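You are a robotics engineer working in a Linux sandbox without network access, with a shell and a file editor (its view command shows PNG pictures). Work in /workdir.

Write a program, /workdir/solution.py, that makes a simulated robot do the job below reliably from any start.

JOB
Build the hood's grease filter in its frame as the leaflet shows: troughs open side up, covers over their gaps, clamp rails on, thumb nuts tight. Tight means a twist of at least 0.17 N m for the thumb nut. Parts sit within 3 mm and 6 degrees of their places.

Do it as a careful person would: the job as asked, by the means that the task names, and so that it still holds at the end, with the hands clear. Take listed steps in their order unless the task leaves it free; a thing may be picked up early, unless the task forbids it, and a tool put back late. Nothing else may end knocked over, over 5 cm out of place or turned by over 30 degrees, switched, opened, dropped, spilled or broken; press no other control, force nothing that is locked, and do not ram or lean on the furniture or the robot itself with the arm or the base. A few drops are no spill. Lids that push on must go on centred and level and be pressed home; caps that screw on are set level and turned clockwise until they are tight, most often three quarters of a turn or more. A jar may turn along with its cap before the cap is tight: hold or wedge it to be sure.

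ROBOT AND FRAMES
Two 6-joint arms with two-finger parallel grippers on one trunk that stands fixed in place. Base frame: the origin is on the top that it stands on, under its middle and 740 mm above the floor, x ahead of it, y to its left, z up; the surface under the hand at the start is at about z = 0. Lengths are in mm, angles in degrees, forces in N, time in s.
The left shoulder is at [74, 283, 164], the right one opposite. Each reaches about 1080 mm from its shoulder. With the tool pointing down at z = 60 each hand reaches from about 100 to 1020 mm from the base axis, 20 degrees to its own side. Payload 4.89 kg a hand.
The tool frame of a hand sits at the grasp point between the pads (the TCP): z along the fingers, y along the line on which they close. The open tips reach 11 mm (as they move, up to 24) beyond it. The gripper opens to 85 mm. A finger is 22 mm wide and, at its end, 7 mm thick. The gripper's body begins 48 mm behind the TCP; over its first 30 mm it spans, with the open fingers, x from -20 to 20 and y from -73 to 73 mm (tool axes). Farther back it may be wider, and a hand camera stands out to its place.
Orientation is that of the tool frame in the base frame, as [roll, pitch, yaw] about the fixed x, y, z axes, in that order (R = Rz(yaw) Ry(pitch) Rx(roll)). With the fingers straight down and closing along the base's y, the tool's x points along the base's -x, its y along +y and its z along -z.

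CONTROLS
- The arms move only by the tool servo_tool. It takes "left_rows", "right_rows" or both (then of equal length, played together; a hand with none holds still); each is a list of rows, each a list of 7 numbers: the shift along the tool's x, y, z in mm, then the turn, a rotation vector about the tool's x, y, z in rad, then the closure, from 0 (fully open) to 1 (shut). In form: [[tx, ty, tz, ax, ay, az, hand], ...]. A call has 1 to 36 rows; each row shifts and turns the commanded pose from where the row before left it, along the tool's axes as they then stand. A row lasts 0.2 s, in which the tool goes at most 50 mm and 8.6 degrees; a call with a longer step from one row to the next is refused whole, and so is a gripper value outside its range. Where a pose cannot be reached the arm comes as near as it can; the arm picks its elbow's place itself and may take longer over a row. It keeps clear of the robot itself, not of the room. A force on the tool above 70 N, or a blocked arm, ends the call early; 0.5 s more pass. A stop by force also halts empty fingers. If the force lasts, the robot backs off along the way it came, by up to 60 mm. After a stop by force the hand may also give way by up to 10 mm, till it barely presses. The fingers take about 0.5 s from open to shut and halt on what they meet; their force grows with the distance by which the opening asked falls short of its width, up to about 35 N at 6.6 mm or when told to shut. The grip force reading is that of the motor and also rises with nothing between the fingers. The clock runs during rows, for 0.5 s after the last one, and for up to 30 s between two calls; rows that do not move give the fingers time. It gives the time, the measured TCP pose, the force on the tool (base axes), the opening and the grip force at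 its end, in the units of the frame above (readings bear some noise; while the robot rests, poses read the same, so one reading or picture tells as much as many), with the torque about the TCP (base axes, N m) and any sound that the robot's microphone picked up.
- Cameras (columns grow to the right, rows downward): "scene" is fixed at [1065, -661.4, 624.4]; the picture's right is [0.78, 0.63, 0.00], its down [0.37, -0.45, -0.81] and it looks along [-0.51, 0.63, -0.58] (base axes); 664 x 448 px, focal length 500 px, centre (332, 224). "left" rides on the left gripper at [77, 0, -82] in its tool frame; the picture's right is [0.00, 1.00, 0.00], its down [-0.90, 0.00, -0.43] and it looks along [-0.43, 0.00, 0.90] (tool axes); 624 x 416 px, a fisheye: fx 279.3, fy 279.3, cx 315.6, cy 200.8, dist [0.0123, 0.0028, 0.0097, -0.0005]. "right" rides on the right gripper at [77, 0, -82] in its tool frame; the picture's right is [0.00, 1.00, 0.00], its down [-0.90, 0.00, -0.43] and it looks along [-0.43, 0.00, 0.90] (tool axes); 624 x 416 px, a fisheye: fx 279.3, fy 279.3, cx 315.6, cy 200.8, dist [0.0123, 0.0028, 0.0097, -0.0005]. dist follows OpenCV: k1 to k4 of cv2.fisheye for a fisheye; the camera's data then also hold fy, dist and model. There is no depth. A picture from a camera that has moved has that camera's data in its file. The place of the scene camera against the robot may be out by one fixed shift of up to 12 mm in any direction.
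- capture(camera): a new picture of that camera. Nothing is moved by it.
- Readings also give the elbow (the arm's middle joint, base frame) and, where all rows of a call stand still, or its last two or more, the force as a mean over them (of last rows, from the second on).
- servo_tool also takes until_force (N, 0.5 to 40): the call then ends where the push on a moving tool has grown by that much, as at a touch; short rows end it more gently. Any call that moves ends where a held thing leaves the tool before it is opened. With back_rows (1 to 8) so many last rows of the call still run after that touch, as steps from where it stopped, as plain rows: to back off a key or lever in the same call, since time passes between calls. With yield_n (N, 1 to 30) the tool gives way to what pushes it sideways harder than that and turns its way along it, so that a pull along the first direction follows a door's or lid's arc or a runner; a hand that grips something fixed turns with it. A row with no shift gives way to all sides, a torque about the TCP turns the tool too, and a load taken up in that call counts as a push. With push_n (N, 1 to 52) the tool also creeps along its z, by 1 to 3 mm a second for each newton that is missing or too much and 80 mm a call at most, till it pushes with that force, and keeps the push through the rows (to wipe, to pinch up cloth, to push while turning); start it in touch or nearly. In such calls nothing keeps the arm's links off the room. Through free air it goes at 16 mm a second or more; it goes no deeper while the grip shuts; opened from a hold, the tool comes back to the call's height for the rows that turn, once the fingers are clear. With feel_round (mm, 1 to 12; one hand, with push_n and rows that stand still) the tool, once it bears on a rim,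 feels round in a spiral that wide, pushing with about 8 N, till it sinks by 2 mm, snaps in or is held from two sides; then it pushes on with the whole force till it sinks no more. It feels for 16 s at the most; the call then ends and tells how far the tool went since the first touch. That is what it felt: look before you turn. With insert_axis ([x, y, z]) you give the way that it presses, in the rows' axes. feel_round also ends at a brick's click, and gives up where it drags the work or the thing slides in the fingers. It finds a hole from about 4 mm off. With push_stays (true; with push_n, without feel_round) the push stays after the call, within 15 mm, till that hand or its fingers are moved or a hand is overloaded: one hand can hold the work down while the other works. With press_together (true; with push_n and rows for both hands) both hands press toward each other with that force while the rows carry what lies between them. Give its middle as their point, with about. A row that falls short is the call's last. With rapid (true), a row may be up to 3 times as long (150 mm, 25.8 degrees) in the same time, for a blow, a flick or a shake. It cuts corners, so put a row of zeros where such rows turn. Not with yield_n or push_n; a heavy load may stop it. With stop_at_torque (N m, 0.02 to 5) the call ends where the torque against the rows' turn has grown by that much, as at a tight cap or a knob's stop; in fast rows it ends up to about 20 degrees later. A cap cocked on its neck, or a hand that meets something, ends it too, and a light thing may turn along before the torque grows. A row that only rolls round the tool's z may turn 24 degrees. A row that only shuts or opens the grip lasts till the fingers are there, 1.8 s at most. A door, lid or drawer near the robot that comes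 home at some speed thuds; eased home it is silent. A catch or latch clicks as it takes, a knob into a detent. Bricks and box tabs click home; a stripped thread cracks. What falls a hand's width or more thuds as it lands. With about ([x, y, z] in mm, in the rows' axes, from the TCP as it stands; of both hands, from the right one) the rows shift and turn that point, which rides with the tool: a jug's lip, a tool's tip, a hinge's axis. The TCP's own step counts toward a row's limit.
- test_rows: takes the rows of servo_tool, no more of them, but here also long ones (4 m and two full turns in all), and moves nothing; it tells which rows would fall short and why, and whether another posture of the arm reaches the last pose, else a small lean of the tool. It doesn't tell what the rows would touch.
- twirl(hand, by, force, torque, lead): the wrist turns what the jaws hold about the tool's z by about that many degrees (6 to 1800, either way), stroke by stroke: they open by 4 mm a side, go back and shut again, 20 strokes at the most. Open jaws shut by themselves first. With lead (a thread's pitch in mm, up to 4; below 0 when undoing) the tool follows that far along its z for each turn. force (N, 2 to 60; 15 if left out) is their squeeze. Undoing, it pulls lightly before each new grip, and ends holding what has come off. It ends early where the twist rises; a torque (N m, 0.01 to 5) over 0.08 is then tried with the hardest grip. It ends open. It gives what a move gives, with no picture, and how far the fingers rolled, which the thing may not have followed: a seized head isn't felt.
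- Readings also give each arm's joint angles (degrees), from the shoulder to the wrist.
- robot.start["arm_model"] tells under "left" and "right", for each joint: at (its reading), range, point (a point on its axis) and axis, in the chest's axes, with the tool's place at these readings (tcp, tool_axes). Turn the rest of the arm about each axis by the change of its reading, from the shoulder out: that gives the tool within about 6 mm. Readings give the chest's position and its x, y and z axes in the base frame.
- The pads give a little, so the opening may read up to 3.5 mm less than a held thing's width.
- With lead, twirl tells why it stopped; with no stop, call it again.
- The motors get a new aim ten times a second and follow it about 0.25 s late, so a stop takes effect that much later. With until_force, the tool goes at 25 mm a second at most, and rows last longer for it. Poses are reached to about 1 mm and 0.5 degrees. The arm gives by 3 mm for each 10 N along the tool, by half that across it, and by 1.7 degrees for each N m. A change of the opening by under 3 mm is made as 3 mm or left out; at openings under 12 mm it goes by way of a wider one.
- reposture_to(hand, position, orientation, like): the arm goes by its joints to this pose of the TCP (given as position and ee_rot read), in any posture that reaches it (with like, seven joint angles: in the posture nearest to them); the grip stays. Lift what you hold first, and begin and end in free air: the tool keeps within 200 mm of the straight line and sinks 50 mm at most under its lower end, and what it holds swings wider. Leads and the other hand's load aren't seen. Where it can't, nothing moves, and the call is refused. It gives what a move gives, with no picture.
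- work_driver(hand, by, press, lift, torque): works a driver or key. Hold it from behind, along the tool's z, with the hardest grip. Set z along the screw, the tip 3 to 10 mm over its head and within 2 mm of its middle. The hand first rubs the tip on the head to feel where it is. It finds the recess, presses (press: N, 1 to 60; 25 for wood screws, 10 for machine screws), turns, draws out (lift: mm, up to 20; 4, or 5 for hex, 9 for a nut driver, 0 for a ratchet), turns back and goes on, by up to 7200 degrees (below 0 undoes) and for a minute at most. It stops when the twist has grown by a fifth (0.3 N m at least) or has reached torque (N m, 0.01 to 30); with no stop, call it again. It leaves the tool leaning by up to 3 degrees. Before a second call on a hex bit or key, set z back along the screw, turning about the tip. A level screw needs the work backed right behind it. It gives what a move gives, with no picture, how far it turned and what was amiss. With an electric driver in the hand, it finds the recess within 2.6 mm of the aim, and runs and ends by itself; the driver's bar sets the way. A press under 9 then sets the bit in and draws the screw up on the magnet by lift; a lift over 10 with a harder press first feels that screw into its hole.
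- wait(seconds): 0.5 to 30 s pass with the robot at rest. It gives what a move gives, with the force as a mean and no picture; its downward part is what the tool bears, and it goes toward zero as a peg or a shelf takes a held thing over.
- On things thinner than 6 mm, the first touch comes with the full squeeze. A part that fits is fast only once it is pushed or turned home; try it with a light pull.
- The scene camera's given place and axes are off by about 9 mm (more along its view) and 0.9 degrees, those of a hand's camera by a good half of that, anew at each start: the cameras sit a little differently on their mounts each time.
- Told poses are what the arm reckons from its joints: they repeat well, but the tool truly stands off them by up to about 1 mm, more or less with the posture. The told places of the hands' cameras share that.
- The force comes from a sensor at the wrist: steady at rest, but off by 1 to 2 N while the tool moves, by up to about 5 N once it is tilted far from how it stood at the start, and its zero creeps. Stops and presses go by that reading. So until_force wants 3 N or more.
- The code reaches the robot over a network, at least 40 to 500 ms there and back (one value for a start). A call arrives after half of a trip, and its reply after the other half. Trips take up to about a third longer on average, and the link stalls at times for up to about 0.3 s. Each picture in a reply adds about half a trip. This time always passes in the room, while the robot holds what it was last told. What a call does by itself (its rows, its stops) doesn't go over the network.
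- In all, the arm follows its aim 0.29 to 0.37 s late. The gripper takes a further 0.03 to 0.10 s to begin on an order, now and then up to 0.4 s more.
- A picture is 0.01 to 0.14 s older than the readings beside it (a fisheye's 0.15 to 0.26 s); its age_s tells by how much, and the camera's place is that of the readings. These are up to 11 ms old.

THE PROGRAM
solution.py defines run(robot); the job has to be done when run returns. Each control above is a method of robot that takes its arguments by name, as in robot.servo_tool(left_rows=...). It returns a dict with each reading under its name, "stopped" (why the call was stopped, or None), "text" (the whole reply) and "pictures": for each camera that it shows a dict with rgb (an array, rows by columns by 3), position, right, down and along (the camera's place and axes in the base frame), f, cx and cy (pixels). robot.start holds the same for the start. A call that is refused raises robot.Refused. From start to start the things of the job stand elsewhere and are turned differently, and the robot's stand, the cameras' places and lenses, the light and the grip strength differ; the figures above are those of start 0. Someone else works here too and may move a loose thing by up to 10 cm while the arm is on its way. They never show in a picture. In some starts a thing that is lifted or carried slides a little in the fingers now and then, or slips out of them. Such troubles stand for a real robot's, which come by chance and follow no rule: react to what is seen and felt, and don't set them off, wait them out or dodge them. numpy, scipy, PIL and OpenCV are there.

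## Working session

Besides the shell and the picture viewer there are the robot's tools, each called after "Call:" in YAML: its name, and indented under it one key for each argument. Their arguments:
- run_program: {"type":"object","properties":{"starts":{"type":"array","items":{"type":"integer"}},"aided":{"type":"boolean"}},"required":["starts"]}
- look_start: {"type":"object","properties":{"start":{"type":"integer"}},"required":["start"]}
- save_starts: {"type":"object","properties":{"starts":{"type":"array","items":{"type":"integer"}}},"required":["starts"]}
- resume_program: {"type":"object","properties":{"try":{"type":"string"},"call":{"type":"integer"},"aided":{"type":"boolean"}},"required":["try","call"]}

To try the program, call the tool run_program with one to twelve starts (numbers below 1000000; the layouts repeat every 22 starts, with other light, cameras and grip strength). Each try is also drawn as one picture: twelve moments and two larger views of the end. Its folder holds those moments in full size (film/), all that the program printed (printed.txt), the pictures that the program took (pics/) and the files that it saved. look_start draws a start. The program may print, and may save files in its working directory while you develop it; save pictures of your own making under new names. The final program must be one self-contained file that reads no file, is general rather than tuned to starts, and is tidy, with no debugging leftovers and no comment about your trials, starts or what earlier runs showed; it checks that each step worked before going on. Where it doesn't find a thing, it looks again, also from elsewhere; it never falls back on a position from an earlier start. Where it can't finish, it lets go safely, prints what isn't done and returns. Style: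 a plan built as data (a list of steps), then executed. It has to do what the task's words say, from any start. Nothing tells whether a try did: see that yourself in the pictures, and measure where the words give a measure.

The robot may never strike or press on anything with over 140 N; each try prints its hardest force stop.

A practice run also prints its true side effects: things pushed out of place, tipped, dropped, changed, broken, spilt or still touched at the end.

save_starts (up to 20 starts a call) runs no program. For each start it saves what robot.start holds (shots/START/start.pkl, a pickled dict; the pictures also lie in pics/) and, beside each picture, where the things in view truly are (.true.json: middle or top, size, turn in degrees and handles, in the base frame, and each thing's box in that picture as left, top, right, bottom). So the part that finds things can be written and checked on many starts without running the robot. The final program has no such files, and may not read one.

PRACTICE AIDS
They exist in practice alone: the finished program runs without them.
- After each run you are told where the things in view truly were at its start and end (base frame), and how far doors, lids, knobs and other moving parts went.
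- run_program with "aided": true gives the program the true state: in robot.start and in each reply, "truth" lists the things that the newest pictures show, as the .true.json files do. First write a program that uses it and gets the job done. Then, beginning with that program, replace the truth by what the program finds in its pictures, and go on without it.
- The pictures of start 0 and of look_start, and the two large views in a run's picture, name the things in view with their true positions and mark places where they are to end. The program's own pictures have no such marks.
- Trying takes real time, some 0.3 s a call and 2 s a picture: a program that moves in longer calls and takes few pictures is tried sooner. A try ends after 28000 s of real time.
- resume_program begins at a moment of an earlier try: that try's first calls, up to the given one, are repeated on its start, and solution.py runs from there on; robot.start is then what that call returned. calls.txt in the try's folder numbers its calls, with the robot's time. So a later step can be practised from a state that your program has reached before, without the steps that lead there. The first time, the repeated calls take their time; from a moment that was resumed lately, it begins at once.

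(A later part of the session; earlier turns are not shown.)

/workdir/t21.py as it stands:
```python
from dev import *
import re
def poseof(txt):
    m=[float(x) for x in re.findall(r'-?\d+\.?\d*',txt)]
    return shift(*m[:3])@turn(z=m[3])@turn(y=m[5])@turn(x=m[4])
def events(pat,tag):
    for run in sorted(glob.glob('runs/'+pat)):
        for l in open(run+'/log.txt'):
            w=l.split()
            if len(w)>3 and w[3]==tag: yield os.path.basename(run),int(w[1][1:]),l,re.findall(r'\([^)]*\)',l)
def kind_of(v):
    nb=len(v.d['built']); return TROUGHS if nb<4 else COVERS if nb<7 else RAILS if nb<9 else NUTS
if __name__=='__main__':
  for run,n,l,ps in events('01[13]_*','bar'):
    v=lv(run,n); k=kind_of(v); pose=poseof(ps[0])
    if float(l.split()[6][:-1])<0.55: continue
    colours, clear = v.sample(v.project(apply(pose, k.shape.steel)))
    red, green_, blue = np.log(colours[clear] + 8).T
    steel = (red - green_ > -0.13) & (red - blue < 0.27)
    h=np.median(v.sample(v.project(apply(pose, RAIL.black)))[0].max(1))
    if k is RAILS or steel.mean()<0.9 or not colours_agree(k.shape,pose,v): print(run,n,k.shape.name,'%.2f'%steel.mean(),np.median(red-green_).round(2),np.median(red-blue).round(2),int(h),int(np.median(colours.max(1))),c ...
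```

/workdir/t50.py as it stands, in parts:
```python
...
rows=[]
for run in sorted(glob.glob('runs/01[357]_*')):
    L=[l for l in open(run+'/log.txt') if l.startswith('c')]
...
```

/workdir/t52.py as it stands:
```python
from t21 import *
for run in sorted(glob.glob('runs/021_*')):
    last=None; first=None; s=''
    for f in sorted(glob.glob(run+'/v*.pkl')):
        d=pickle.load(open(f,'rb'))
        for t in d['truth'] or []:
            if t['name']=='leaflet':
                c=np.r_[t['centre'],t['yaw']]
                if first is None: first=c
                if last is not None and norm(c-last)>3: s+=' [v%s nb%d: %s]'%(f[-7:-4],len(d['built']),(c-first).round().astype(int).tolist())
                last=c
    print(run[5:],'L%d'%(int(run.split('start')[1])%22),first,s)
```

```bash
cd /workdir && grep -n "DONE thumb nut 3" -A200 runs/021_start2207/log.txt | cut -c1-230 | grep -v "real" | head -80
```

```text
242:c506 p97 t1020 DONE thumb nut 3
244-c509 p98 t1026 scan
245-c511 p99 t1030 scan thumb(677.5 -395.2 4.5 y0.0 r0.0 p0.0)0.98
246-c515 p101 t1037 nut [674.77, -392.88, 19.65] 0.69 fit[0.71 0.74 0.73] (674.1 -393.0 8.8 y90.5 r-1.8 p2.8)
247-c518 p102 t1043 pre fit[0.80 0.77 0.78] (-0.5 -0.3 0.0 y-0.0 r-0.0 p0.0)
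248-c523 p102 t1052 grip 0.13 24.90
249-c525 p102 t1056   stop: stopped in row 10 (right hand): the held thing left the tool; the commanded pose is now the measured one
250-c525 p102 t1056 TROUBLE the thumb nut has left the right hand
251-c527 p103 t1059 scan thumb(677.5 -245.4 4.5 y0.0 r0.0 p0.0)1.00
252-c529 p104 t1063 scan thumb(677.5 -246.2 4.5 y0.0 r0.0 p0.0)1.00
253-c533 p106 t1072 nut [678.85, -245.05, 13.29] 0.62 fit[0.88 0.69 0.74] (682.7 -252.6 6.4 y148.9 r23.2 p46.3)
254-c537 p108 t1082 pre fit[0.84 0.84 0.84] (0.5 -0.3 0.0 y-0.0 r0.0 p-0.0)
255-c541 p108 t1090   stop: stopped in row 6 (right hand): the force on the tool changed by as much as was asked; the commanded pose now lies on the row's line, as far along as the tool got
256-c543 p108 t1094 grip 4.07 23.10
257-c546 p108 t1102   stop: stopped in row 9 (right hand): the force on the tool changed by as much as was asked; the commanded pose now lies on the row's line, as far along as the tool got
258-c554 p110 t1116 nut [475.85, -302.96, 22.85] 0.43 fit[0.96 0.87 0.90] (475.8 -303.7 8.9 y-89.9 r-0.4 p-0.6)
259-c557 p111 t1121 pre fit[0.88 0.89 0.89] (-0.7 -0.8 0.0 y0.0 r-0.0 p0.0)
260-c562 p111 t1130 grip 0.67 23.10
261-c564 p111 t1135   stop: stopped in row 11 (right hand): the held thing left the tool; the commanded pose is now the measured one
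262-c564 p111 t1135 TROUBLE the thumb nut has left the right hand
263-c566 p112 t1139 scan thumb(480.4 -146.6 4.5 y0.0 r0.0 p0.0)1.00
264-c568 p113 t1142 scan thumb(479.9 -152.5 4.5 y0.0 r0.0 p0.0)0.68
265-c572 p115 t1150 nut [479.6, -148.16, 13.99] 2.52 fit[0.65 0.75 0.72] (473.4 -146.5 5.3 y0.0 r-0.3 p49.1)
266-c577 p116 t1166   stop: stopped in row 2 (right hand): the force on the tool passed its limit at 75 N (the readings are from after the stop); the commanded pose is now the measured one
267-c577 p116 t1166 TROUBLE the right arm fell short of [ 494. -146.   47.]: stopped in row 2 (right hand): the force on the tool passed its limit at 75 N (the readings are from after the stop); the commanded pose is now the measu
268-c581 p117 t1176 scan thumb(480.4 -147.8 4.5 y0.0 r0.0 p0.0)1.00
269-c583 p118 t1179 scan thumb(479.2 -151.5 4.5 y0.0 r0.0 p0.0)0.68
270-c585 p119 t1183 scan thumb(479.5 -151.5 4.5 y0.0 r0.0 p0.0)0.81
271-c589 p121 t1190 nut [478.39, -146.93, 16.21] 2.30 fit[0.69 0.69 0.69] (473.0 -145.5 6.4 y-0.0 r0.9 p49.3)
272-c592 p122 t1203   stop: stopped in row 28 (right hand): the force on the tool passed its limit at 89 N (the readings are from after the stop); the commanded pose is now the measured one
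273-c592 p122 t1203 TROUBLE the right arm fell short of [ 493. -146.   48.]: stopped in row 28 (right hand): the force on the tool passed its limit at 89 N (the readings are from after the stop); the commanded pose is now the meas
274-c595 p123 t1211 scan thumb(480.4 -147.7 4.5 y0.0 r0.0 p0.0)1.00
275-c597 p124 t1214 scan thumb(480.4 -152.7 4.5 y0.0 r0.0 p0.0)0.69
276-c599 p125 t1218 scan thumb(479.5 -151.6 4.5 y0.0 r0.0 p0.0)0.83
277-c601 p126 t1221 scan thumb(481.0 -146.9 4.5 y0.0 r0.0 p0.0)1.00
278-c605 p128 t1229 nut [477.66, -146.84, 18.09] 1.93 fit[0.70 0.62 0.64] (473.2 -145.6 5.1 y-0.1 r0.6 p48.5)
279-c608 p129 t1241   stop: stopped in row 28 (right hand): the force on the tool passed its limit at 87 N (the readings are from after the stop); the commanded pose is now the measured one
280-c608 p129 t1241 TROUBLE the right arm fell short of [ 493. -146.   47.]: stopped in row 28 (right hand): the force on the tool passed its limit at 87 N (the readings are from after the stop); the commanded pose is now the meas
281-c611 p130 t1249 scan thumb(480.4 -146.7 4.5 y0.0 r0.0 p0.0)1.00
282-c613 p131 t1253 scan thumb(479.6 -151.3 4.5 y0.0 r0.0 p0.0)0.70
283-c615 p132 t1256 scan thumb(479.5 -151.2 4.5 y0.0 r0.0 p0.0)0.86
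284-c617 p133 t1260 scan thumb(481.0 -147.3 4.5 y0.0 r0.0 p0.0)1.00
285-c619 p134 t1263 scan thumb(479.0 -146.5 4.5 y0.0 r0.0 p0.0)1.00
286-c621 p135 t1266 scan thumb(479.7 -150.1 4.5 y0.0 r0.0 p0.0)1.00
287-c623 p136 t1270 scan thumb(479.4 -151.4 4.5 y0.0 r0.0 p0.0)0.70
288-c626 p137 t1278 scan
289-c628 p138 t1281 scan
290-c633 p140 t1293 nut [477.84, -147.62, 14.53] 0.74 fit[0.73 0.53 0.59] (473.5 -145.6 5.6 y-0.1 r1.5 p47.2)
291-c636 p141 t1305   stop: stopped in row 28 (right hand): the force on the tool passed its limit at 78 N (the readings are from after the stop); the commanded pose is now the measured one
292-c636 p141 t1305 TROUBLE the right arm fell short of [ 493. -146.   48.]: stopped in row 28 (right hand): the force on the tool passed its limit at 78 N (the readings are from after the stop); the commanded pose is now the meas
293-c639 p142 t1313 scan thumb(479.5 -146.9 4.5 y0.0 r0.0 p0.0)1.00
294-c641 p143 t1316 scan thumb(479.3 -151.7 4.5 y0.0 r0.0 p0.0)0.69
295-c643 p144 t1320 scan thumb(479.5 -151.9 4.5 y0.0 r0.0 p0.0)0.89
296-c645 p145 t1324 scan thumb(481.0 -147.3 4.5 y0.0 r0.0 p0.0)1.00
297-c647 p146 t1327 scan thumb(479.4 -147.5 4.5 y0.0 r0.0 p0.0)1.00
298-c649 p147 t1330 scan thumb(479.7 -149.6 4.5 y0.0 r0.0 p0.0)1.00
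299-c651 p148 t1334 scan thumb(480.1 -151.4 4.5 y0.0 r0.0 p0.0)0.69
300-c654 p149 t1342 scan
301-c656 p150 t1345 scan
302-c661 p152 t1357 nut [479.53, -146.09, 11.58] 0.99 fit[0.61 0.70 0.68] (472.0 -146.0 7.4 y-0.1 r2.2 p50.2)
303-c664 p153 t1369   stop: stopped in row 28 (right hand): the force on the tool passed its limit at 70 N (the readings are from after the stop); the commanded pose is now the measured one
304-c664 p153 t1369 TROUBLE the right arm fell short of [ 493. -147.   49.]: stopped in row 28 (right hand): the force on the tool passed its limit at 70 N (the readings are from after the stop); the commanded pose is now the meas
305-c667 p154 t1378 scan thumb(480.6 -146.7 4.5 y0.0 r0.0 p0.0)1.00
306-c669 p155 t1381 scan thumb(479.6 -151.9 4.5 y0.0 r0.0 p0.0)0.69
307-c671 p156 t1385 scan thumb(479.5 -151.9 4.5 y0.0 r0.0 p0.0)0.83
308-c673 p157 t1388 scan thumb(479.5 -146.2 4.5 y0.0 r0.0 p0.0)1.00
309-c675 p158 t1391 scan thumb(479.4 -147.3 4.5 y0.0 r0.0 p0.0)1.00
310-c677 p159 t1394 scan thumb(478.9 -149.2 4.5 y0.0 r0.0 p0.0)1.00
311-c679 p160 t1399 scan thumb(480.5 -152.6 4.5 y0.0 r0.0 p0.0)0.70
312-c682 p161 t1407 scan
313-c684 p162 t1410 scan
314-c689 p164 t1422 nut [478.53, -147.16, 13.59] 1.54 fit[0.65 0.60 0.62] (473.2 -145.7 5.5 y-0.1 r1.1 p48.7)
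315-c692 p165 t1434   stop: stopped in row 28 (right hand): the force on the tool passed its limit at 80 N (the readings are from after the stop); the commanded pose is now the measured one
316-c692 p165 t1434 TROUBLE the right arm fell short of [ 493. -146.   47.]: stopped in row 28 (right hand): the force on the tool passed its limit at 80 N (the readings are from after the stop); the commanded pose is now the meas
317-c695 p166 t1442 scan thumb(480.7 -146.6 4.5 y0.0 r0.0 p0.0)1.00
318-c697 p167 t1445 scan thumb(479.6 -151.2 4.5 y0.0 r0.0 p0.0)0.71
319-c699 p168 t1449 scan thumb(479.5 -150.8 4.5 y0.0 r0.0 p0.0)0.82
320-c701 p169 t1452 scan thumb(481.0 -147.3 4.5 y0.0 r0.0 p0.0)1.00
321-c703 p170 t1455 scan thumb(480.1 -146.0 4.5 y0.0 r0.0 p0.0)1.00
322-c705 p171 t1458 scan thumb(478.8 -148.6 4.5 y0.0 r0.0 p0.0)1.00
```

```bash
cd /workdir && sed -i "s/01\[357\]_\*/021_*/" t52.py && python3 t52.py; grep -h "END" runs/021_*/log.txt; grep -c CRASH runs/021_*/log.txt
```

```text
021_start2201 L1 [191.  -6. 133.  83.] 
021_start2202 L2 [201. -51. 133.  95.]  [v083 nb10: [13, -3, 0, 3]] [v108 nb12: [16, 1, 0, 4]] [v111 nb12: [5, -2, 0, 2]]
021_start2204 L4 [182. -16. 133.  84.]  [v096 nb11: [19, 2, 0, 5]]
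021_start2207 L7 [175.  71. 133.  90.]  [v051 nb6: [6, 2, 0, -2]] [v063 nb7: [20, 6, 0, -6]]
021_start2209 L9 [187. -10. 133.  91.] 
021_start2211 L11 [210.  59. 133.  85.] 
021_start2213 L13 [203.  -6. 133.  93.] 
021_start2214 L14 [184. -24. 133.  92.]  [v091 nb10: [2, 10, 0, 0]] [v105 nb11: [7, 10, 0, 1]]
021_start2216 L16 [173. -18. 133.  92.]  [v098 nb11: [6, -1, 0, 2]] [v107 nb12: [16, -2, 0, 4]]
021_start2217 L17 [179. -17. 133.  89.]  [v093 nb11: [11, 3, 0, 2]] [v103 nb12: [15, 2, 0, 3]]
021_start2220 L20 [190.  16. 133.  99.]  [v053 nb5: [5, -1, 0, 0]] [v065 nb7: [14, -4, 0, -2]]
021_start2221 L21 [176. -59. 133.  87.]  [v006 nb0: [5, -1, 0, 1]] [v010 nb0: [12, -4, 0, 3]] [v011 nb0: [15, -5, 0, 4]] [v024 nb2: [23, -7, 0, 6]] [v104 nb12: [28, -9, 0, 7]] [v106 nb12: [26, -15, 0, 10]]
c628 p120 t1035 END real 5037 cpu 42
c657 p120 t1227 END real 5646 cpu 43
c623 p109 t1101 END real 5231 cpu 46
c746 p187 t1553 END real 6834 cpu 64
c704 p118 t1276 END real 5715 cpu 54
c562 p105 t1231 END real 5399 cpu 41
c663 p113 t1069 END real 4790 cpu 49
c707 p124 t1369 END real 6027 cpu 51
c593 p110 t1047 END real 4785 cpu 48
c613 p106 t1235 END real 5563 cpu 35
c603 p109 t1176 END real 5497 cpu 42
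c627 p112 t1065 END real 5492 cpu 40
runs/021_start2201/log.txt:0
runs/021_start2202/log.txt:0
runs/021_start2204/log.txt:0
runs/021_start2207/log.txt:0
runs/021_start2209/log.txt:0
runs/021_start2211/log.txt:0
runs/021_start2213/log.txt:0
runs/021_start2214/log.txt:0
runs/021_start2216/log.txt:0
runs/021_start2217/log.txt:0
runs/021_start2220/log.txt:0
runs/021_start2221/log.txt:0
```

```bash
cd /workdir && wc -l src/*.py src/dev_tail.txt && cat src/a_geometry.py
```

```text
  267 src/a_geometry.py
  451 src/b_vision.py
  243 src/c_arm.py
  675 src/d_job.py
   84 src/dev_tail.txt
 1720 total
"""Builds the hood's grease filter: four troughs, three covers, two clamp rails, four thumb nuts.

Things are found by fitting edge models to the hand cameras' pictures.
Poses are 4 x 4 matrices in the base frame; lengths are in mm and angles in degrees.
"""
import copy
from dataclasses import dataclass
from functools import cached_property

import cv2
import numpy as np
from numpy.linalg import inv, norm
from scipy.optimize import least_squares
from scipy.spatial import ConvexHull
from scipy.spatial.transform import Rotation


# ---------------------------------------------------------------- poses

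def shift(x=0.0, y=0.0, z=0.0):
    pose = np.eye(4)
    pose[:3, 3] = x, y, z
    return pose


def turn(x=0.0, y=0.0, z=0.0):
    """The rotation with this rotation vector."""
    pose = np.eye(4)
    pose[:3, :3] = cv2.Rodrigues(np.radians([x, y, z], dtype=float))[0]
    return pose


def nudge(six):
    return shift(*six[:3]) @ turn(*six[3:6])


def apply(pose, points):
    return np.asarray(points, float) @ pose[:3, :3].T + pose[:3, 3]


def rotation_vector(pose):
    return Rotation.from_matrix(pose[:3, :3]).as_rotvec(degrees=True)


def heading(vector):
    return np.degrees(np.arctan2(vector[1], vector[0]))


def tilt(pose):
    return np.degrees(np.arccos(np.clip(pose[2, 2], -1, 1)))


def levelled(pose):
    return shift(*pose[:3, 3]) @ turn(z=heading(pose[:3, 0]))


def gap(a, b):
    return norm(a[:3, 3] - b[:3, 3])


def wrapped(angle):
    return (angle + 180) % 360 - 180


DOWN = turn(y=180)


def tool_at(position, yaw=0.0, swing=(0.0, 0.0, 0.0)):
    """A tool pose that points down but for its swing; at yaw 0 the camera is on the robot's side."""
    return shift(*position) @ turn(*swing) @ turn(z=yaw) @ DOWN


def yaw_and_swing(tool):
    axis = np.cross([0, 0, -1], tool[:3, 2])
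    swing = axis * (180 - tilt(tool)) / (norm(axis) + 1e-9)
    return heading((turn(*-swing) @ tool @ DOWN)[:3, 0]), swing


# ---------------------------------------------------------------- models of the things

def prism(profile, x0, x1):
    return np.array([[x, y, z] for x in (x0, x1) for y, z in profile], float)


def box(x0, x1, y0, y1, z0, z1):
    return prism([(y0, z0), (y1, z0), (y1, z1), (y0, z1)], x0, x1)


def ring(x, y, radius, z, count):
    """Points on a level circle, and its tangents there."""
    angle = np.arange(count) * 2 * np.pi / count
    out = np.c_[np.cos(angle), np.sin(angle), np.zeros(count)]
    return out * radius + [x, y, z], np.cross([0, 0, 1], out)


def halfway(corners):
    """The corners of a solid and the points halfway between any two of them."""
    return (corners[:, None] + corners[None]).reshape(-1, 3) / 2


def line(a, b, spacing):
    """Points along a straight edge, and its tangents there."""
    a, b = np.asarray(a, float), np.asarray(b, float)
    count = max(1, round(norm(b - a) / spacing))
    return a + np.outer((np.arange(count) + 0.5) / count, b - a), np.tile((b - a) / norm(b - a), (count, 1))


def rectangle(half_x, half_y, z, end_z=None):
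    end_z = z if end_z is None else end_z
    return ([((-half_x, s * half_y), (half_x, s * half_y), z) for s in (1, -1)]
            + [((s * half_x, -half_y), (s * half_x, half_y), end_z) for s in (1, -1)])


class Shape:
    """A union of prisms and upright rods (x, y, radius, bottom, top), with holes (x, y, radius, height).

    outline holds the sides by which it is searched from above, and steel some points of bare steel;
    faint picks the edges that hardly show, and blur is the doubt in per cent about how wide it looks.
    """

    def __init__(self, name, prisms=(), rods=(), holes=(), outline=(), steel=(), faint=None, blur=0.01, spacing=4.0):
        self.name, self.rods, self.outline = name, rods, outline
        self.steel, self.blur = steel, blur
        solids = list(prisms) + [np.vstack([ring(x, y, r, z, 12)[0] for z in ends]) for x, y, r, *ends in rods]
        self.corners = np.vstack(solids)
        self.middle = (self.corners.min(0) + self.corners.max(0)) / 2
        self.solids = [np.unique(ConvexHull(solid).equations.round(5), axis=0) for solid in solids]
        edges = []
        for corners in prisms:
            n = len(corners) // 2
            for i in range(n):
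                j = (i + 1) % n
                edges += [line(corners[i], corners[j], spacing / 2), line(corners[n + i], corners[n + j], spacing / 2),
                          line(corners[i], corners[n + i], spacing)]
        edges = [self._creases(*edge) for edge in edges]
        edges += [ring(x, y, r, z, max(12, round(3 * r))) for x, y, r, *ends in rods for z in ends]
        edges += [ring(x, y, r, z, 16) for x, y, r, z in holes]
        self.points, self.tangents = (np.vstack(part) for part in zip(*edges))
        if faint:
            keep = ~faint(*self.points.T, self.tangents[:, 0] != 0)
            self.points, self.tangents = self.points[keep], self.tangents[keep]

    def _creases(self, points, tangents):
        """Drops the points of an edge that lie inside the union or on one of its flat faces."""
        a = np.cross(tangents[0], [0, 0, 1] if abs(tangents[0, 2]) < 0.9 else [1, 0, 0])
        a /= norm(a)
        b = np.cross(tangents[0], a)
        inside = sum(self.distance(points + 0.4 * (a * np.cos(t) + b * np.sin(t))) < 0
                     for t in np.radians(np.arange(22.5, 360, 45)))
        keep = (inside != 4) & (inside != 8)
        return points[keep], tangents[keep]

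    def holding(self, shape, pose):
        """This shape with another lying in it, which hides some of its edges; a rail shows its own instead."""
        loaded = copy.copy(self)
        loaded.solids = self.solids + [faces @ inv(pose) for faces in shape.solids]
        if shape is RAIL:
            loaded.points = np.vstack([self.points, apply(pose, shape.points)])
            loaded.tangents = np.vstack([self.tangents, shape.tangents @ pose[:3, :3].T])
        return loaded

    def distance(self, points):
        """About how far the points are outside (below 0: inside)."""
        return np.min([(points @ faces[:, :3].T + faces[:, 3]).max(1) for faces in self.solids], axis=0)

    def hides(self, points, eye):
        hidden = np.zeros(len(points), bool)
        for faces in self.solids:
            start = points @ faces[:, :3].T + faces[:, 3] + 0.15
            rate = (faces[:, :3] @ eye + faces[:, 3] + 0.15) - start
            with np.errstate(divide="ignore", invalid="ignore"):
                cross = -start / rate
            hidden |= np.where(rate < 0, cross, 0).max(1).clip(0) < np.where(rate >= 0, cross, 1).min(1).clip(None, 1)
        return hidden

    def edges(self, eye):
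        """Points and tangents of the edges, with the flanks of the rods as the eye sees them."""
        edges = [(self.points, self.tangents)]
        for x, y, radius, bottom, top in self.rods:
            away = np.hypot(eye[0] - x, eye[1] - y)
            if away > 2 * radius:
                for side in (1, -1):
                    angle = np.arctan2(eye[1] - y, eye[0] - x) + side * np.arccos(radius / away)
                    at = x + radius * np.cos(angle), y + radius * np.sin(angle)
                    edges.append(line((*at, bottom), (*at, top), 2.0))
        return (np.vstack(part) for part in zip(*edges))


def frame_prisms():
    def wedge(y, half, top_half, bottom, knee, top):
        return [(y - half, bottom), (y + half, bottom), (y + half, knee),
                (y + top_half, top), (y - top_half, top), (y - half, knee)]

    half = [box(109.3, 140.7, -133.6, 133.6, 0, 32), box(-109.3, 109.3, 129.4, 133.6, 0, 32),
            box(80.4, 99.5, -129.4, 129.4, 0, 3), box(99.5, 109.3, -129.4, 129.4, 0, 10)]
    half += [prism(wedge(y, 9, 5, 3, 12, 19.7), 86.2, 99.5) for y in (-120, -60, 0, 60, 120)]
    half += [prism(wedge(y, 16, 12.7, 10, 25, 29), 99.5, 109.3) for y in (-60, 0, 60)]
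    return half + [corners * [-1, -1, 1] for corners in half]


def patch(half_x, ys, z):
    return np.array([[x, y, z] for x in np.linspace(-half_x, half_x, 15) for y in ys])


BOARD = 8.0  # the height of the boards that the parts lie on
STUDS = [(x, y) for x in (121, -121) for y in (95, -95)]
FRAME = Shape("frame", frame_prisms(), rods=[(x, y, 3, 32, 48) for x, y in STUDS], spacing=6.0,
              outline=rectangle(140.7, 133, 32) + rectangle(109.3, 133, 32)[2:])
TROUGH = Shape("trough", [prism([(20.3 * s, 0), (20.3 * s, 18), (18.9 * s, 18), (17 * s, 0.8), (17 * s, 0)], -98.3, 98.3)
                          for s in (1, -1)] + [box(-98.3, 98.3, -17, 17, 0, 0.8)],
               outline=rectangle(98, 19.5, 18, 0.8), steel=patch(88, (-6, 0, 6), 0.8), blur=1.0,
               faint=lambda x, y, z, lengthwise: (z < 0.4) | (~lengthwise & (z > 1)))
COVER = Shape("cover", [prism([(-20, 0), (20, 0), (17.8, 18), (-17.8, 18)], -108.3, 108.3)],
              outline=rectangle(108, 18.5, 18), steel=patch(100, (-12, 0, 12), 18), blur=3.0,
              faint=lambda x, y, z, lengthwise: z < 17.9)
RAIL = Shape("clamp rail", [box(-125, 125, -20, 20, 0, 2.5), box(-40, 40, -5.2, 5.2, 24.5, 34.5)],
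             rods=[(x, 0, 3.5, 2.5, 24.5) for x in (33, -33)], holes=[(x, 0, 4.5, 2.5) for x in (95, -95)],
             outline=rectangle(125, 20, 2.5), steel=patch(118, (-12, 12), 2.5)[np.r_[:8, -8:0]],
             faint=lambda x, y, z, lengthwise: z < 1)
HANDLE = patch(32, (0,), 32)  # points on the black handle of a rail
NUT = Shape("thumb nut", rods=[(0, 0, 7, 0, 6), (0, 0, 12.5, 6, 15)], holes=[(0, 0, 3.8, 0), (0, 0, 3.1, 15)])
WHEEL = 10.5  # the middle of a nut's wheel above the end of its boss
STUD = Shape("stud", rods=[(0, 0, 3, 39, 47)], holes=[(0, 0, 2.1, 48)], faint=lambda x, y, z, lengthwise: z < 47.5)
LEAFLET = Shape("leaflet", [prism([(0, 0), (153, 265), (154, 264.5), (1, -0.5)], -210, 210)], spacing=12.0)


@dataclass(eq=False)
class Thing:
    shape: Shape
    pose: np.ndarray
    sure: float = 1.0

    @property
    def middle(self):
        return apply(self.pose, self.shape.middle)

    @property
    def corners(self):
        return apply(self.pose, self.shape.corners)

    def distance(self, points):
        return self.shape.distance(apply(inv(self.pose), points))

    def hides(self, other, view):
        return self.shape.hides(apply(inv(self.pose), [other.middle]), (inv(self.pose) @ view.pose)[:3, 3])[0]


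def overlap(a, b):
    """Whether the middle of either thing lies over the other, seen from above."""
    return any((abs(apply(inv(levelled(one.pose)), other.middle))[:2] < one.shape.corners.max(0)[:2] - 2).all()
               for one, other in ((a, b), (b, a)))


def fingertip(width):
    """How far the fingers reach beyond the TCP at this opening."""
    return np.interp(width, [13, 26, 43, 60, 85], [24, 23.7, 22, 18.9, 10.9])


def hand_boxes(width):
    """Boxes round the fingers and the gripper's body, in the tool frame."""
    tip, inner = fingertip(width), width / 2
    finger = [box(-11, 11, inner, inner + 7.5, tip - 42, tip), box(-8, 8, inner + 1, inner + 14, tip - 45, tip - 6),
              box(-14, 14, inner + 2, inner + 24, -70, tip - 44), box(-14, 14, inner + 10, 73, -70, tip - 62)]
    return finger + [corners * [1, -1, 1] for corners in finger] + [box(-20, 20, -73, 73, -80, -62)]


CAMERA = box(40, 95, -22, 22, -120, -66)
```

```bash
cd /workdir && cat src/c_arm.py
```

```text
# ---------------------------------------------------------------- the arms

OUT_OF_REACH = -1000.0


class Trouble(Exception):
    """Something did not go as planned; the step is begun afresh. place is where a part was lost."""

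    def __init__(self, text, place=None):
        super().__init__(text)
        self.place = place


@dataclass
class Load:
    """What a hand holds: its pose in the tool frame, and the tool's pose when it was taken."""
    shape: Shape
    pose: np.ndarray
    taken_at: np.ndarray
    width: float


class Arm:
    def __init__(self, robot, side, readings):
        self.robot, self.side, self.readings = robot, side, readings
        self.sign = 1 if side == "left" else -1
        # The shoulder turns inwards only so far: another bench stands close behind the left one.
        self.inward = 39.3 if side == "left" else 56.0
        self.closure = 0.0
        self.mount = None
        self.load = None
        self.leaflet = None
        model, chest = robot.start["arm_model"][side], np.array(robot.start["chest position"], float)
        self.moving = [low < high for low, high in model["range"]]
        self.limits, self.zero, pivots, axes = (np.array(model[key], float)[self.moving]
                                                for key in ("range", "at", "point", "axis"))
        self.pivots, self.axes = pivots + chest, axes / norm(axes, axis=1, keepdims=True)
        self.tool = shift(*(model["tcp"] + chest))
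        self.tool[:3, :3] = Rotation.from_matrix(np.array(model["tool_axes"]).T).as_matrix()

    # readings

    def reading(self, name):
        return np.array(self.readings[f"{self.side}_{name}"], float)

    @property
    def pose(self):
        roll, pitch, yaw = self.reading("ee_rot")
        return shift(*self.reading("position")) @ turn(z=yaw) @ turn(y=pitch) @ turn(x=roll)

    @property
    def angles(self):
        return self.reading("joint angles")[self.moving]

    @property
    def rolled(self):
        """How far the wrist stands clockwise of the middle of its range."""
        return -self.sign * self.angles[-1]

    @property
    def width(self):
        return float(self.reading("width"))

    @property
    def twist(self):
        return self.reading("wrist_torque")[2]

    @property
    def held(self):
        return Thing(self.load.shape, self.pose @ self.load.pose)

    def look(self):
        picture = self.robot.capture(camera=self.side)["pictures"][self.side]
        return View(picture, np.eye(4) if self.mount is None else self.mount, self.pose, self.width)

    # where the links would be

    def links(self, angles):
        """The joints' pivots and axes, and the tool's pose, at these angles."""
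        pose, pivots, axes = np.eye(4), [], []
        for pivot, axis, angle in zip(self.pivots, self.axes, angles - self.zero):
            pivots.append(apply(pose, pivot))
            axes.append(pose[:3, :3] @ axis)
            pose = pose @ shift(*pivot) @ turn(*axis * angle) @ shift(*-pivot)
        return np.array(pivots), np.array(axes), pose @ self.tool

    def angles_for(self, tool, angles=None):
        """The joint angles for a tool pose in the present posture, or None if it is out of reach."""
        angles = (self.angles if angles is None else angles).copy()
        for _ in range(40):
            pivots, axes, now = self.links(angles)
            error = np.r_[tool[:3, 3] - now[:3, 3], 300 * np.radians(rotation_vector(tool @ inv(now)))]
            if norm(error) < 1:
                angles[-1] = wrapped(angles[-1])
                within = (angles > self.limits[:, 0] + 3).all() and (angles < self.limits[:, 1] - 3).all()
                return angles if within and angles[0] < self.inward else None
            rates = np.vstack([np.cross(axes, now[:3, 3] - pivots).T, 300 * axes.T])
            step = np.degrees(rates.T @ np.linalg.solve(rates @ rates.T + 100 * np.eye(6), error))
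            angles += step * min(1, 25 / abs(step[:-1]).max(initial=1), 60 / (abs(step[-1]) + 1))
        return None

    def rolled_back(self, tool, angle):
        """This pose, rolled so that the wrist stands that far anticlockwise of the middle of its range."""
        for roll in (0, 90):
            angles = self.angles_for(tool @ turn(z=roll))
            if angles is not None:
                return tool @ turn(z=roll + self.sign * angles[-1] - angle)
        raise Trouble(f"the {self.side} arm cannot reach {tool[:3, 3].round()}")

    def balls(self, angles):
        """Balls that fill the arm from the shoulder to the gripper's body and camera: middles and radii."""
        (base, shoulder, elbow, wrist1, wrist2, wrist3), _, tool = self.links(angles)
        inward = (shoulder - base) / norm(shoulder - base)
        rods = [(shoulder - 100 * inward, shoulder + 20 * inward, 60), (shoulder, elbow + 131 * inward, 50),
                (elbow, wrist1, 38), (wrist1, wrist2, 44), (wrist2, wrist3, 44), (wrist3, apply(tool, [0, 0, -110]), 42),
                (*apply(tool, [[0, -50, -60], [0, 50, -60]]), 23), (*apply(tool, [[77, 0, -82], [40, 0, -130]]), 22)]
        return (np.vstack([np.linspace(a, b, 20) for a, b, _ in rods]), np.repeat([rod[2] for rod in rods], 20))

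    def leaflet_room(self, angles):
        if self.leaflet is None:
            return np.inf
        middles, radii = self.balls(angles)
        local = apply(inv(self.leaflet @ turn(x=60)), middles)
        return (norm(local - local.clip([-210, 0, 0], [210, 306, 0]), axis=1) - radii).min()

    def ease(self, tool):
        """How well the arm can stand at this pose: its room to the leaflet and the bench, less its joints' strain."""
        angles = self.angles_for(tool)
        if angles is None or angles[0] > self.inward - 1 or self.sign * tool[1, 3] < -280:
            return OUT_OF_REACH
        middles, radii = self.balls(angles)
        bench = (middles[:, 2] - radii).min() - BOARD
        return (min(self.leaflet_room(angles), 25) + 3 * min(bench - 20, 0) - max(abs(angles[-1]) - 160, 0)
                - 3 * max(angles[0] - self.inward + 5, 0) - 2 * max(abs(angles[2]) - 146, 0)
                - 0.02 * abs(angles[-1] - self.angles[-1]))

    def presses_leaflet(self, tool):
        angles = self.angles_for(tool)
        return angles is not None and self.leaflet_room(angles) < -6

    def reaches(self, tools):
        return any(self.ease(tool) > OUT_OF_REACH for tool in tools)

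    # moving

    def servo(self, rows, **options):
        """Plays the rows; returns why they were stopped, or None."""
        for first in range(0, len(rows), 36):
            batch = [[float(value) for value in row] for row in rows[first:first + 36]]
            self.readings.update(self.robot.servo_tool(**{f"{self.side}_rows": batch}, **options))
            if self.load and self.width < self.load.width - 4:
                name, self.load = self.load.shape.name, None
                raise Trouble(f"the {name} has left the {self.side} hand", self.reading("position"))
            if self.readings["stopped"]:
                return self.readings["stopped"]
        return None

    def still(self):
        return [0, 0, 0, 0, 0, 0, self.closure]

    def rows_through(self, goals, stride):
        """Straight ways from pose to pose that keep the wrist in its range, slow where the leaflet is near."""
        rows, start, angles = [], self.pose, self.angles
        for goal in goals:
            reached = self.angles_for(goal, angles)
            if reached is None:
                raise Trouble(f"the {self.side} arm cannot reach {goal[:3, 3].round()}")
            (yaw, swing), (goal_yaw, goal_swing) = yaw_and_swing(start), yaw_and_swing(goal)
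            rough = self.sign * ((reached - angles)[-1] - (reached - angles)[0])
            spin = rough + wrapped(goal_yaw - yaw - rough)

            def between(share):
                return tool_at(start[:3, 3] + share * (goal - start)[:3, 3], yaw + share * spin,
                               swing + share * (goal_swing - swing))

            count = int(max(gap(start, goal) / stride, (abs(spin) + norm(goal_swing - swing)) / 8.3)) + 1
            last = start
            for index in range(count):
                found = self.angles_for(between((index + 1) / count), angles)
                angles = angles if found is None else found
                parts = int(gap(start, goal) / count / 16) + 1 if self.leaflet_room(angles) < 5 else 1
                for part in range(parts):
                    pose = between((index + (part + 1) / parts) / count)
                    step, last = inv(last) @ pose, pose
                    rows.append([*step[:3, 3], *np.radians(rotation_vector(step)), self.closure])
            start, angles = goal, reached
        return rows

    def move(self, *goals, opening=None, stride=45.0):
        """Goes through free air by way of these poses, and comes to rest at the last."""
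        if opening is not None:
            self.closure = 1 - opening / 85.2
        stopped = self.servo(self.rows_through(goals, stride) + [self.still()] * (2 if stride > 25 else 1))
        if not stopped and gap(self.pose, goals[-1]) > 5:
            stopped = self.servo(self.rows_through(goals[-1:], stride) + [self.still()])
        if stopped or gap(self.pose, goals[-1]) > 5:
            raise Trouble(f"the {self.side} arm fell short of {goals[-1][:3, 3].round()}: {stopped}")

    def rise(self, by):
        """Goes gently straight up, as far as the arm gets."""
        count = int(by / 17) + 1
        if self.servo([[*self.pose[2, :3] * by / count, 0, 0, 0, self.closure]] * count + [self.still()]):
            raise Trouble(f"the {self.side} arm was stopped on its way up")

    def travel(self, goal, height=115.0, opening=None):
        """Goes up to the height, across, and down to the goal."""
        def raised(pose):
            return shift(z=max(0, height - pose[2, 3])) @ pose

        if opening is not None and self.pose[2, 3] < height - 10:
            self.rise(height - self.pose[2, 3])
        up = [raised(self.pose)] if self.pose[2, 3] < height - 3 else []
        down = [raised(goal)] if goal[2, 3] < height - 3 else []
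        self.move(*up, *down, goal, opening=opening)

    def align(self, goal, within=0.5):
        for _ in range(3):
            if gap(self.pose, goal) < within and norm(rotation_vector(inv(self.pose) @ goal)) < 0.3:
                return
            self.move(goal, stride=20)

    def feel_towards(self, goal, force=5.0):
        """Goes slowly to the goal or to a touch on the way; returns how far short it is."""
        self.servo(self.rows_through([goal], 3.5), until_force=force)
        return gap(self.pose, goal)

    def set_opening(self, opening):
        self.closure = 1 - opening / 85.2
        self.servo([self.still()])

    def let_go(self, opening):
        self.load = None
        self.set_opening(opening)

    def roll(self, angle, rate, lead=0.0, **options):
        """Rolls the tool about its own z; returns the angle that it turned, and whether it was stopped."""
        count = int(abs(angle) / rate) + 1
        before = self.rolled
        stopped = self.servo([[0, 0, lead * angle / 360 / count, 0, 0, np.radians(angle / count), self.closure]] * count,
                             **options)
        return self.rolled - before, bool(stopped)
```

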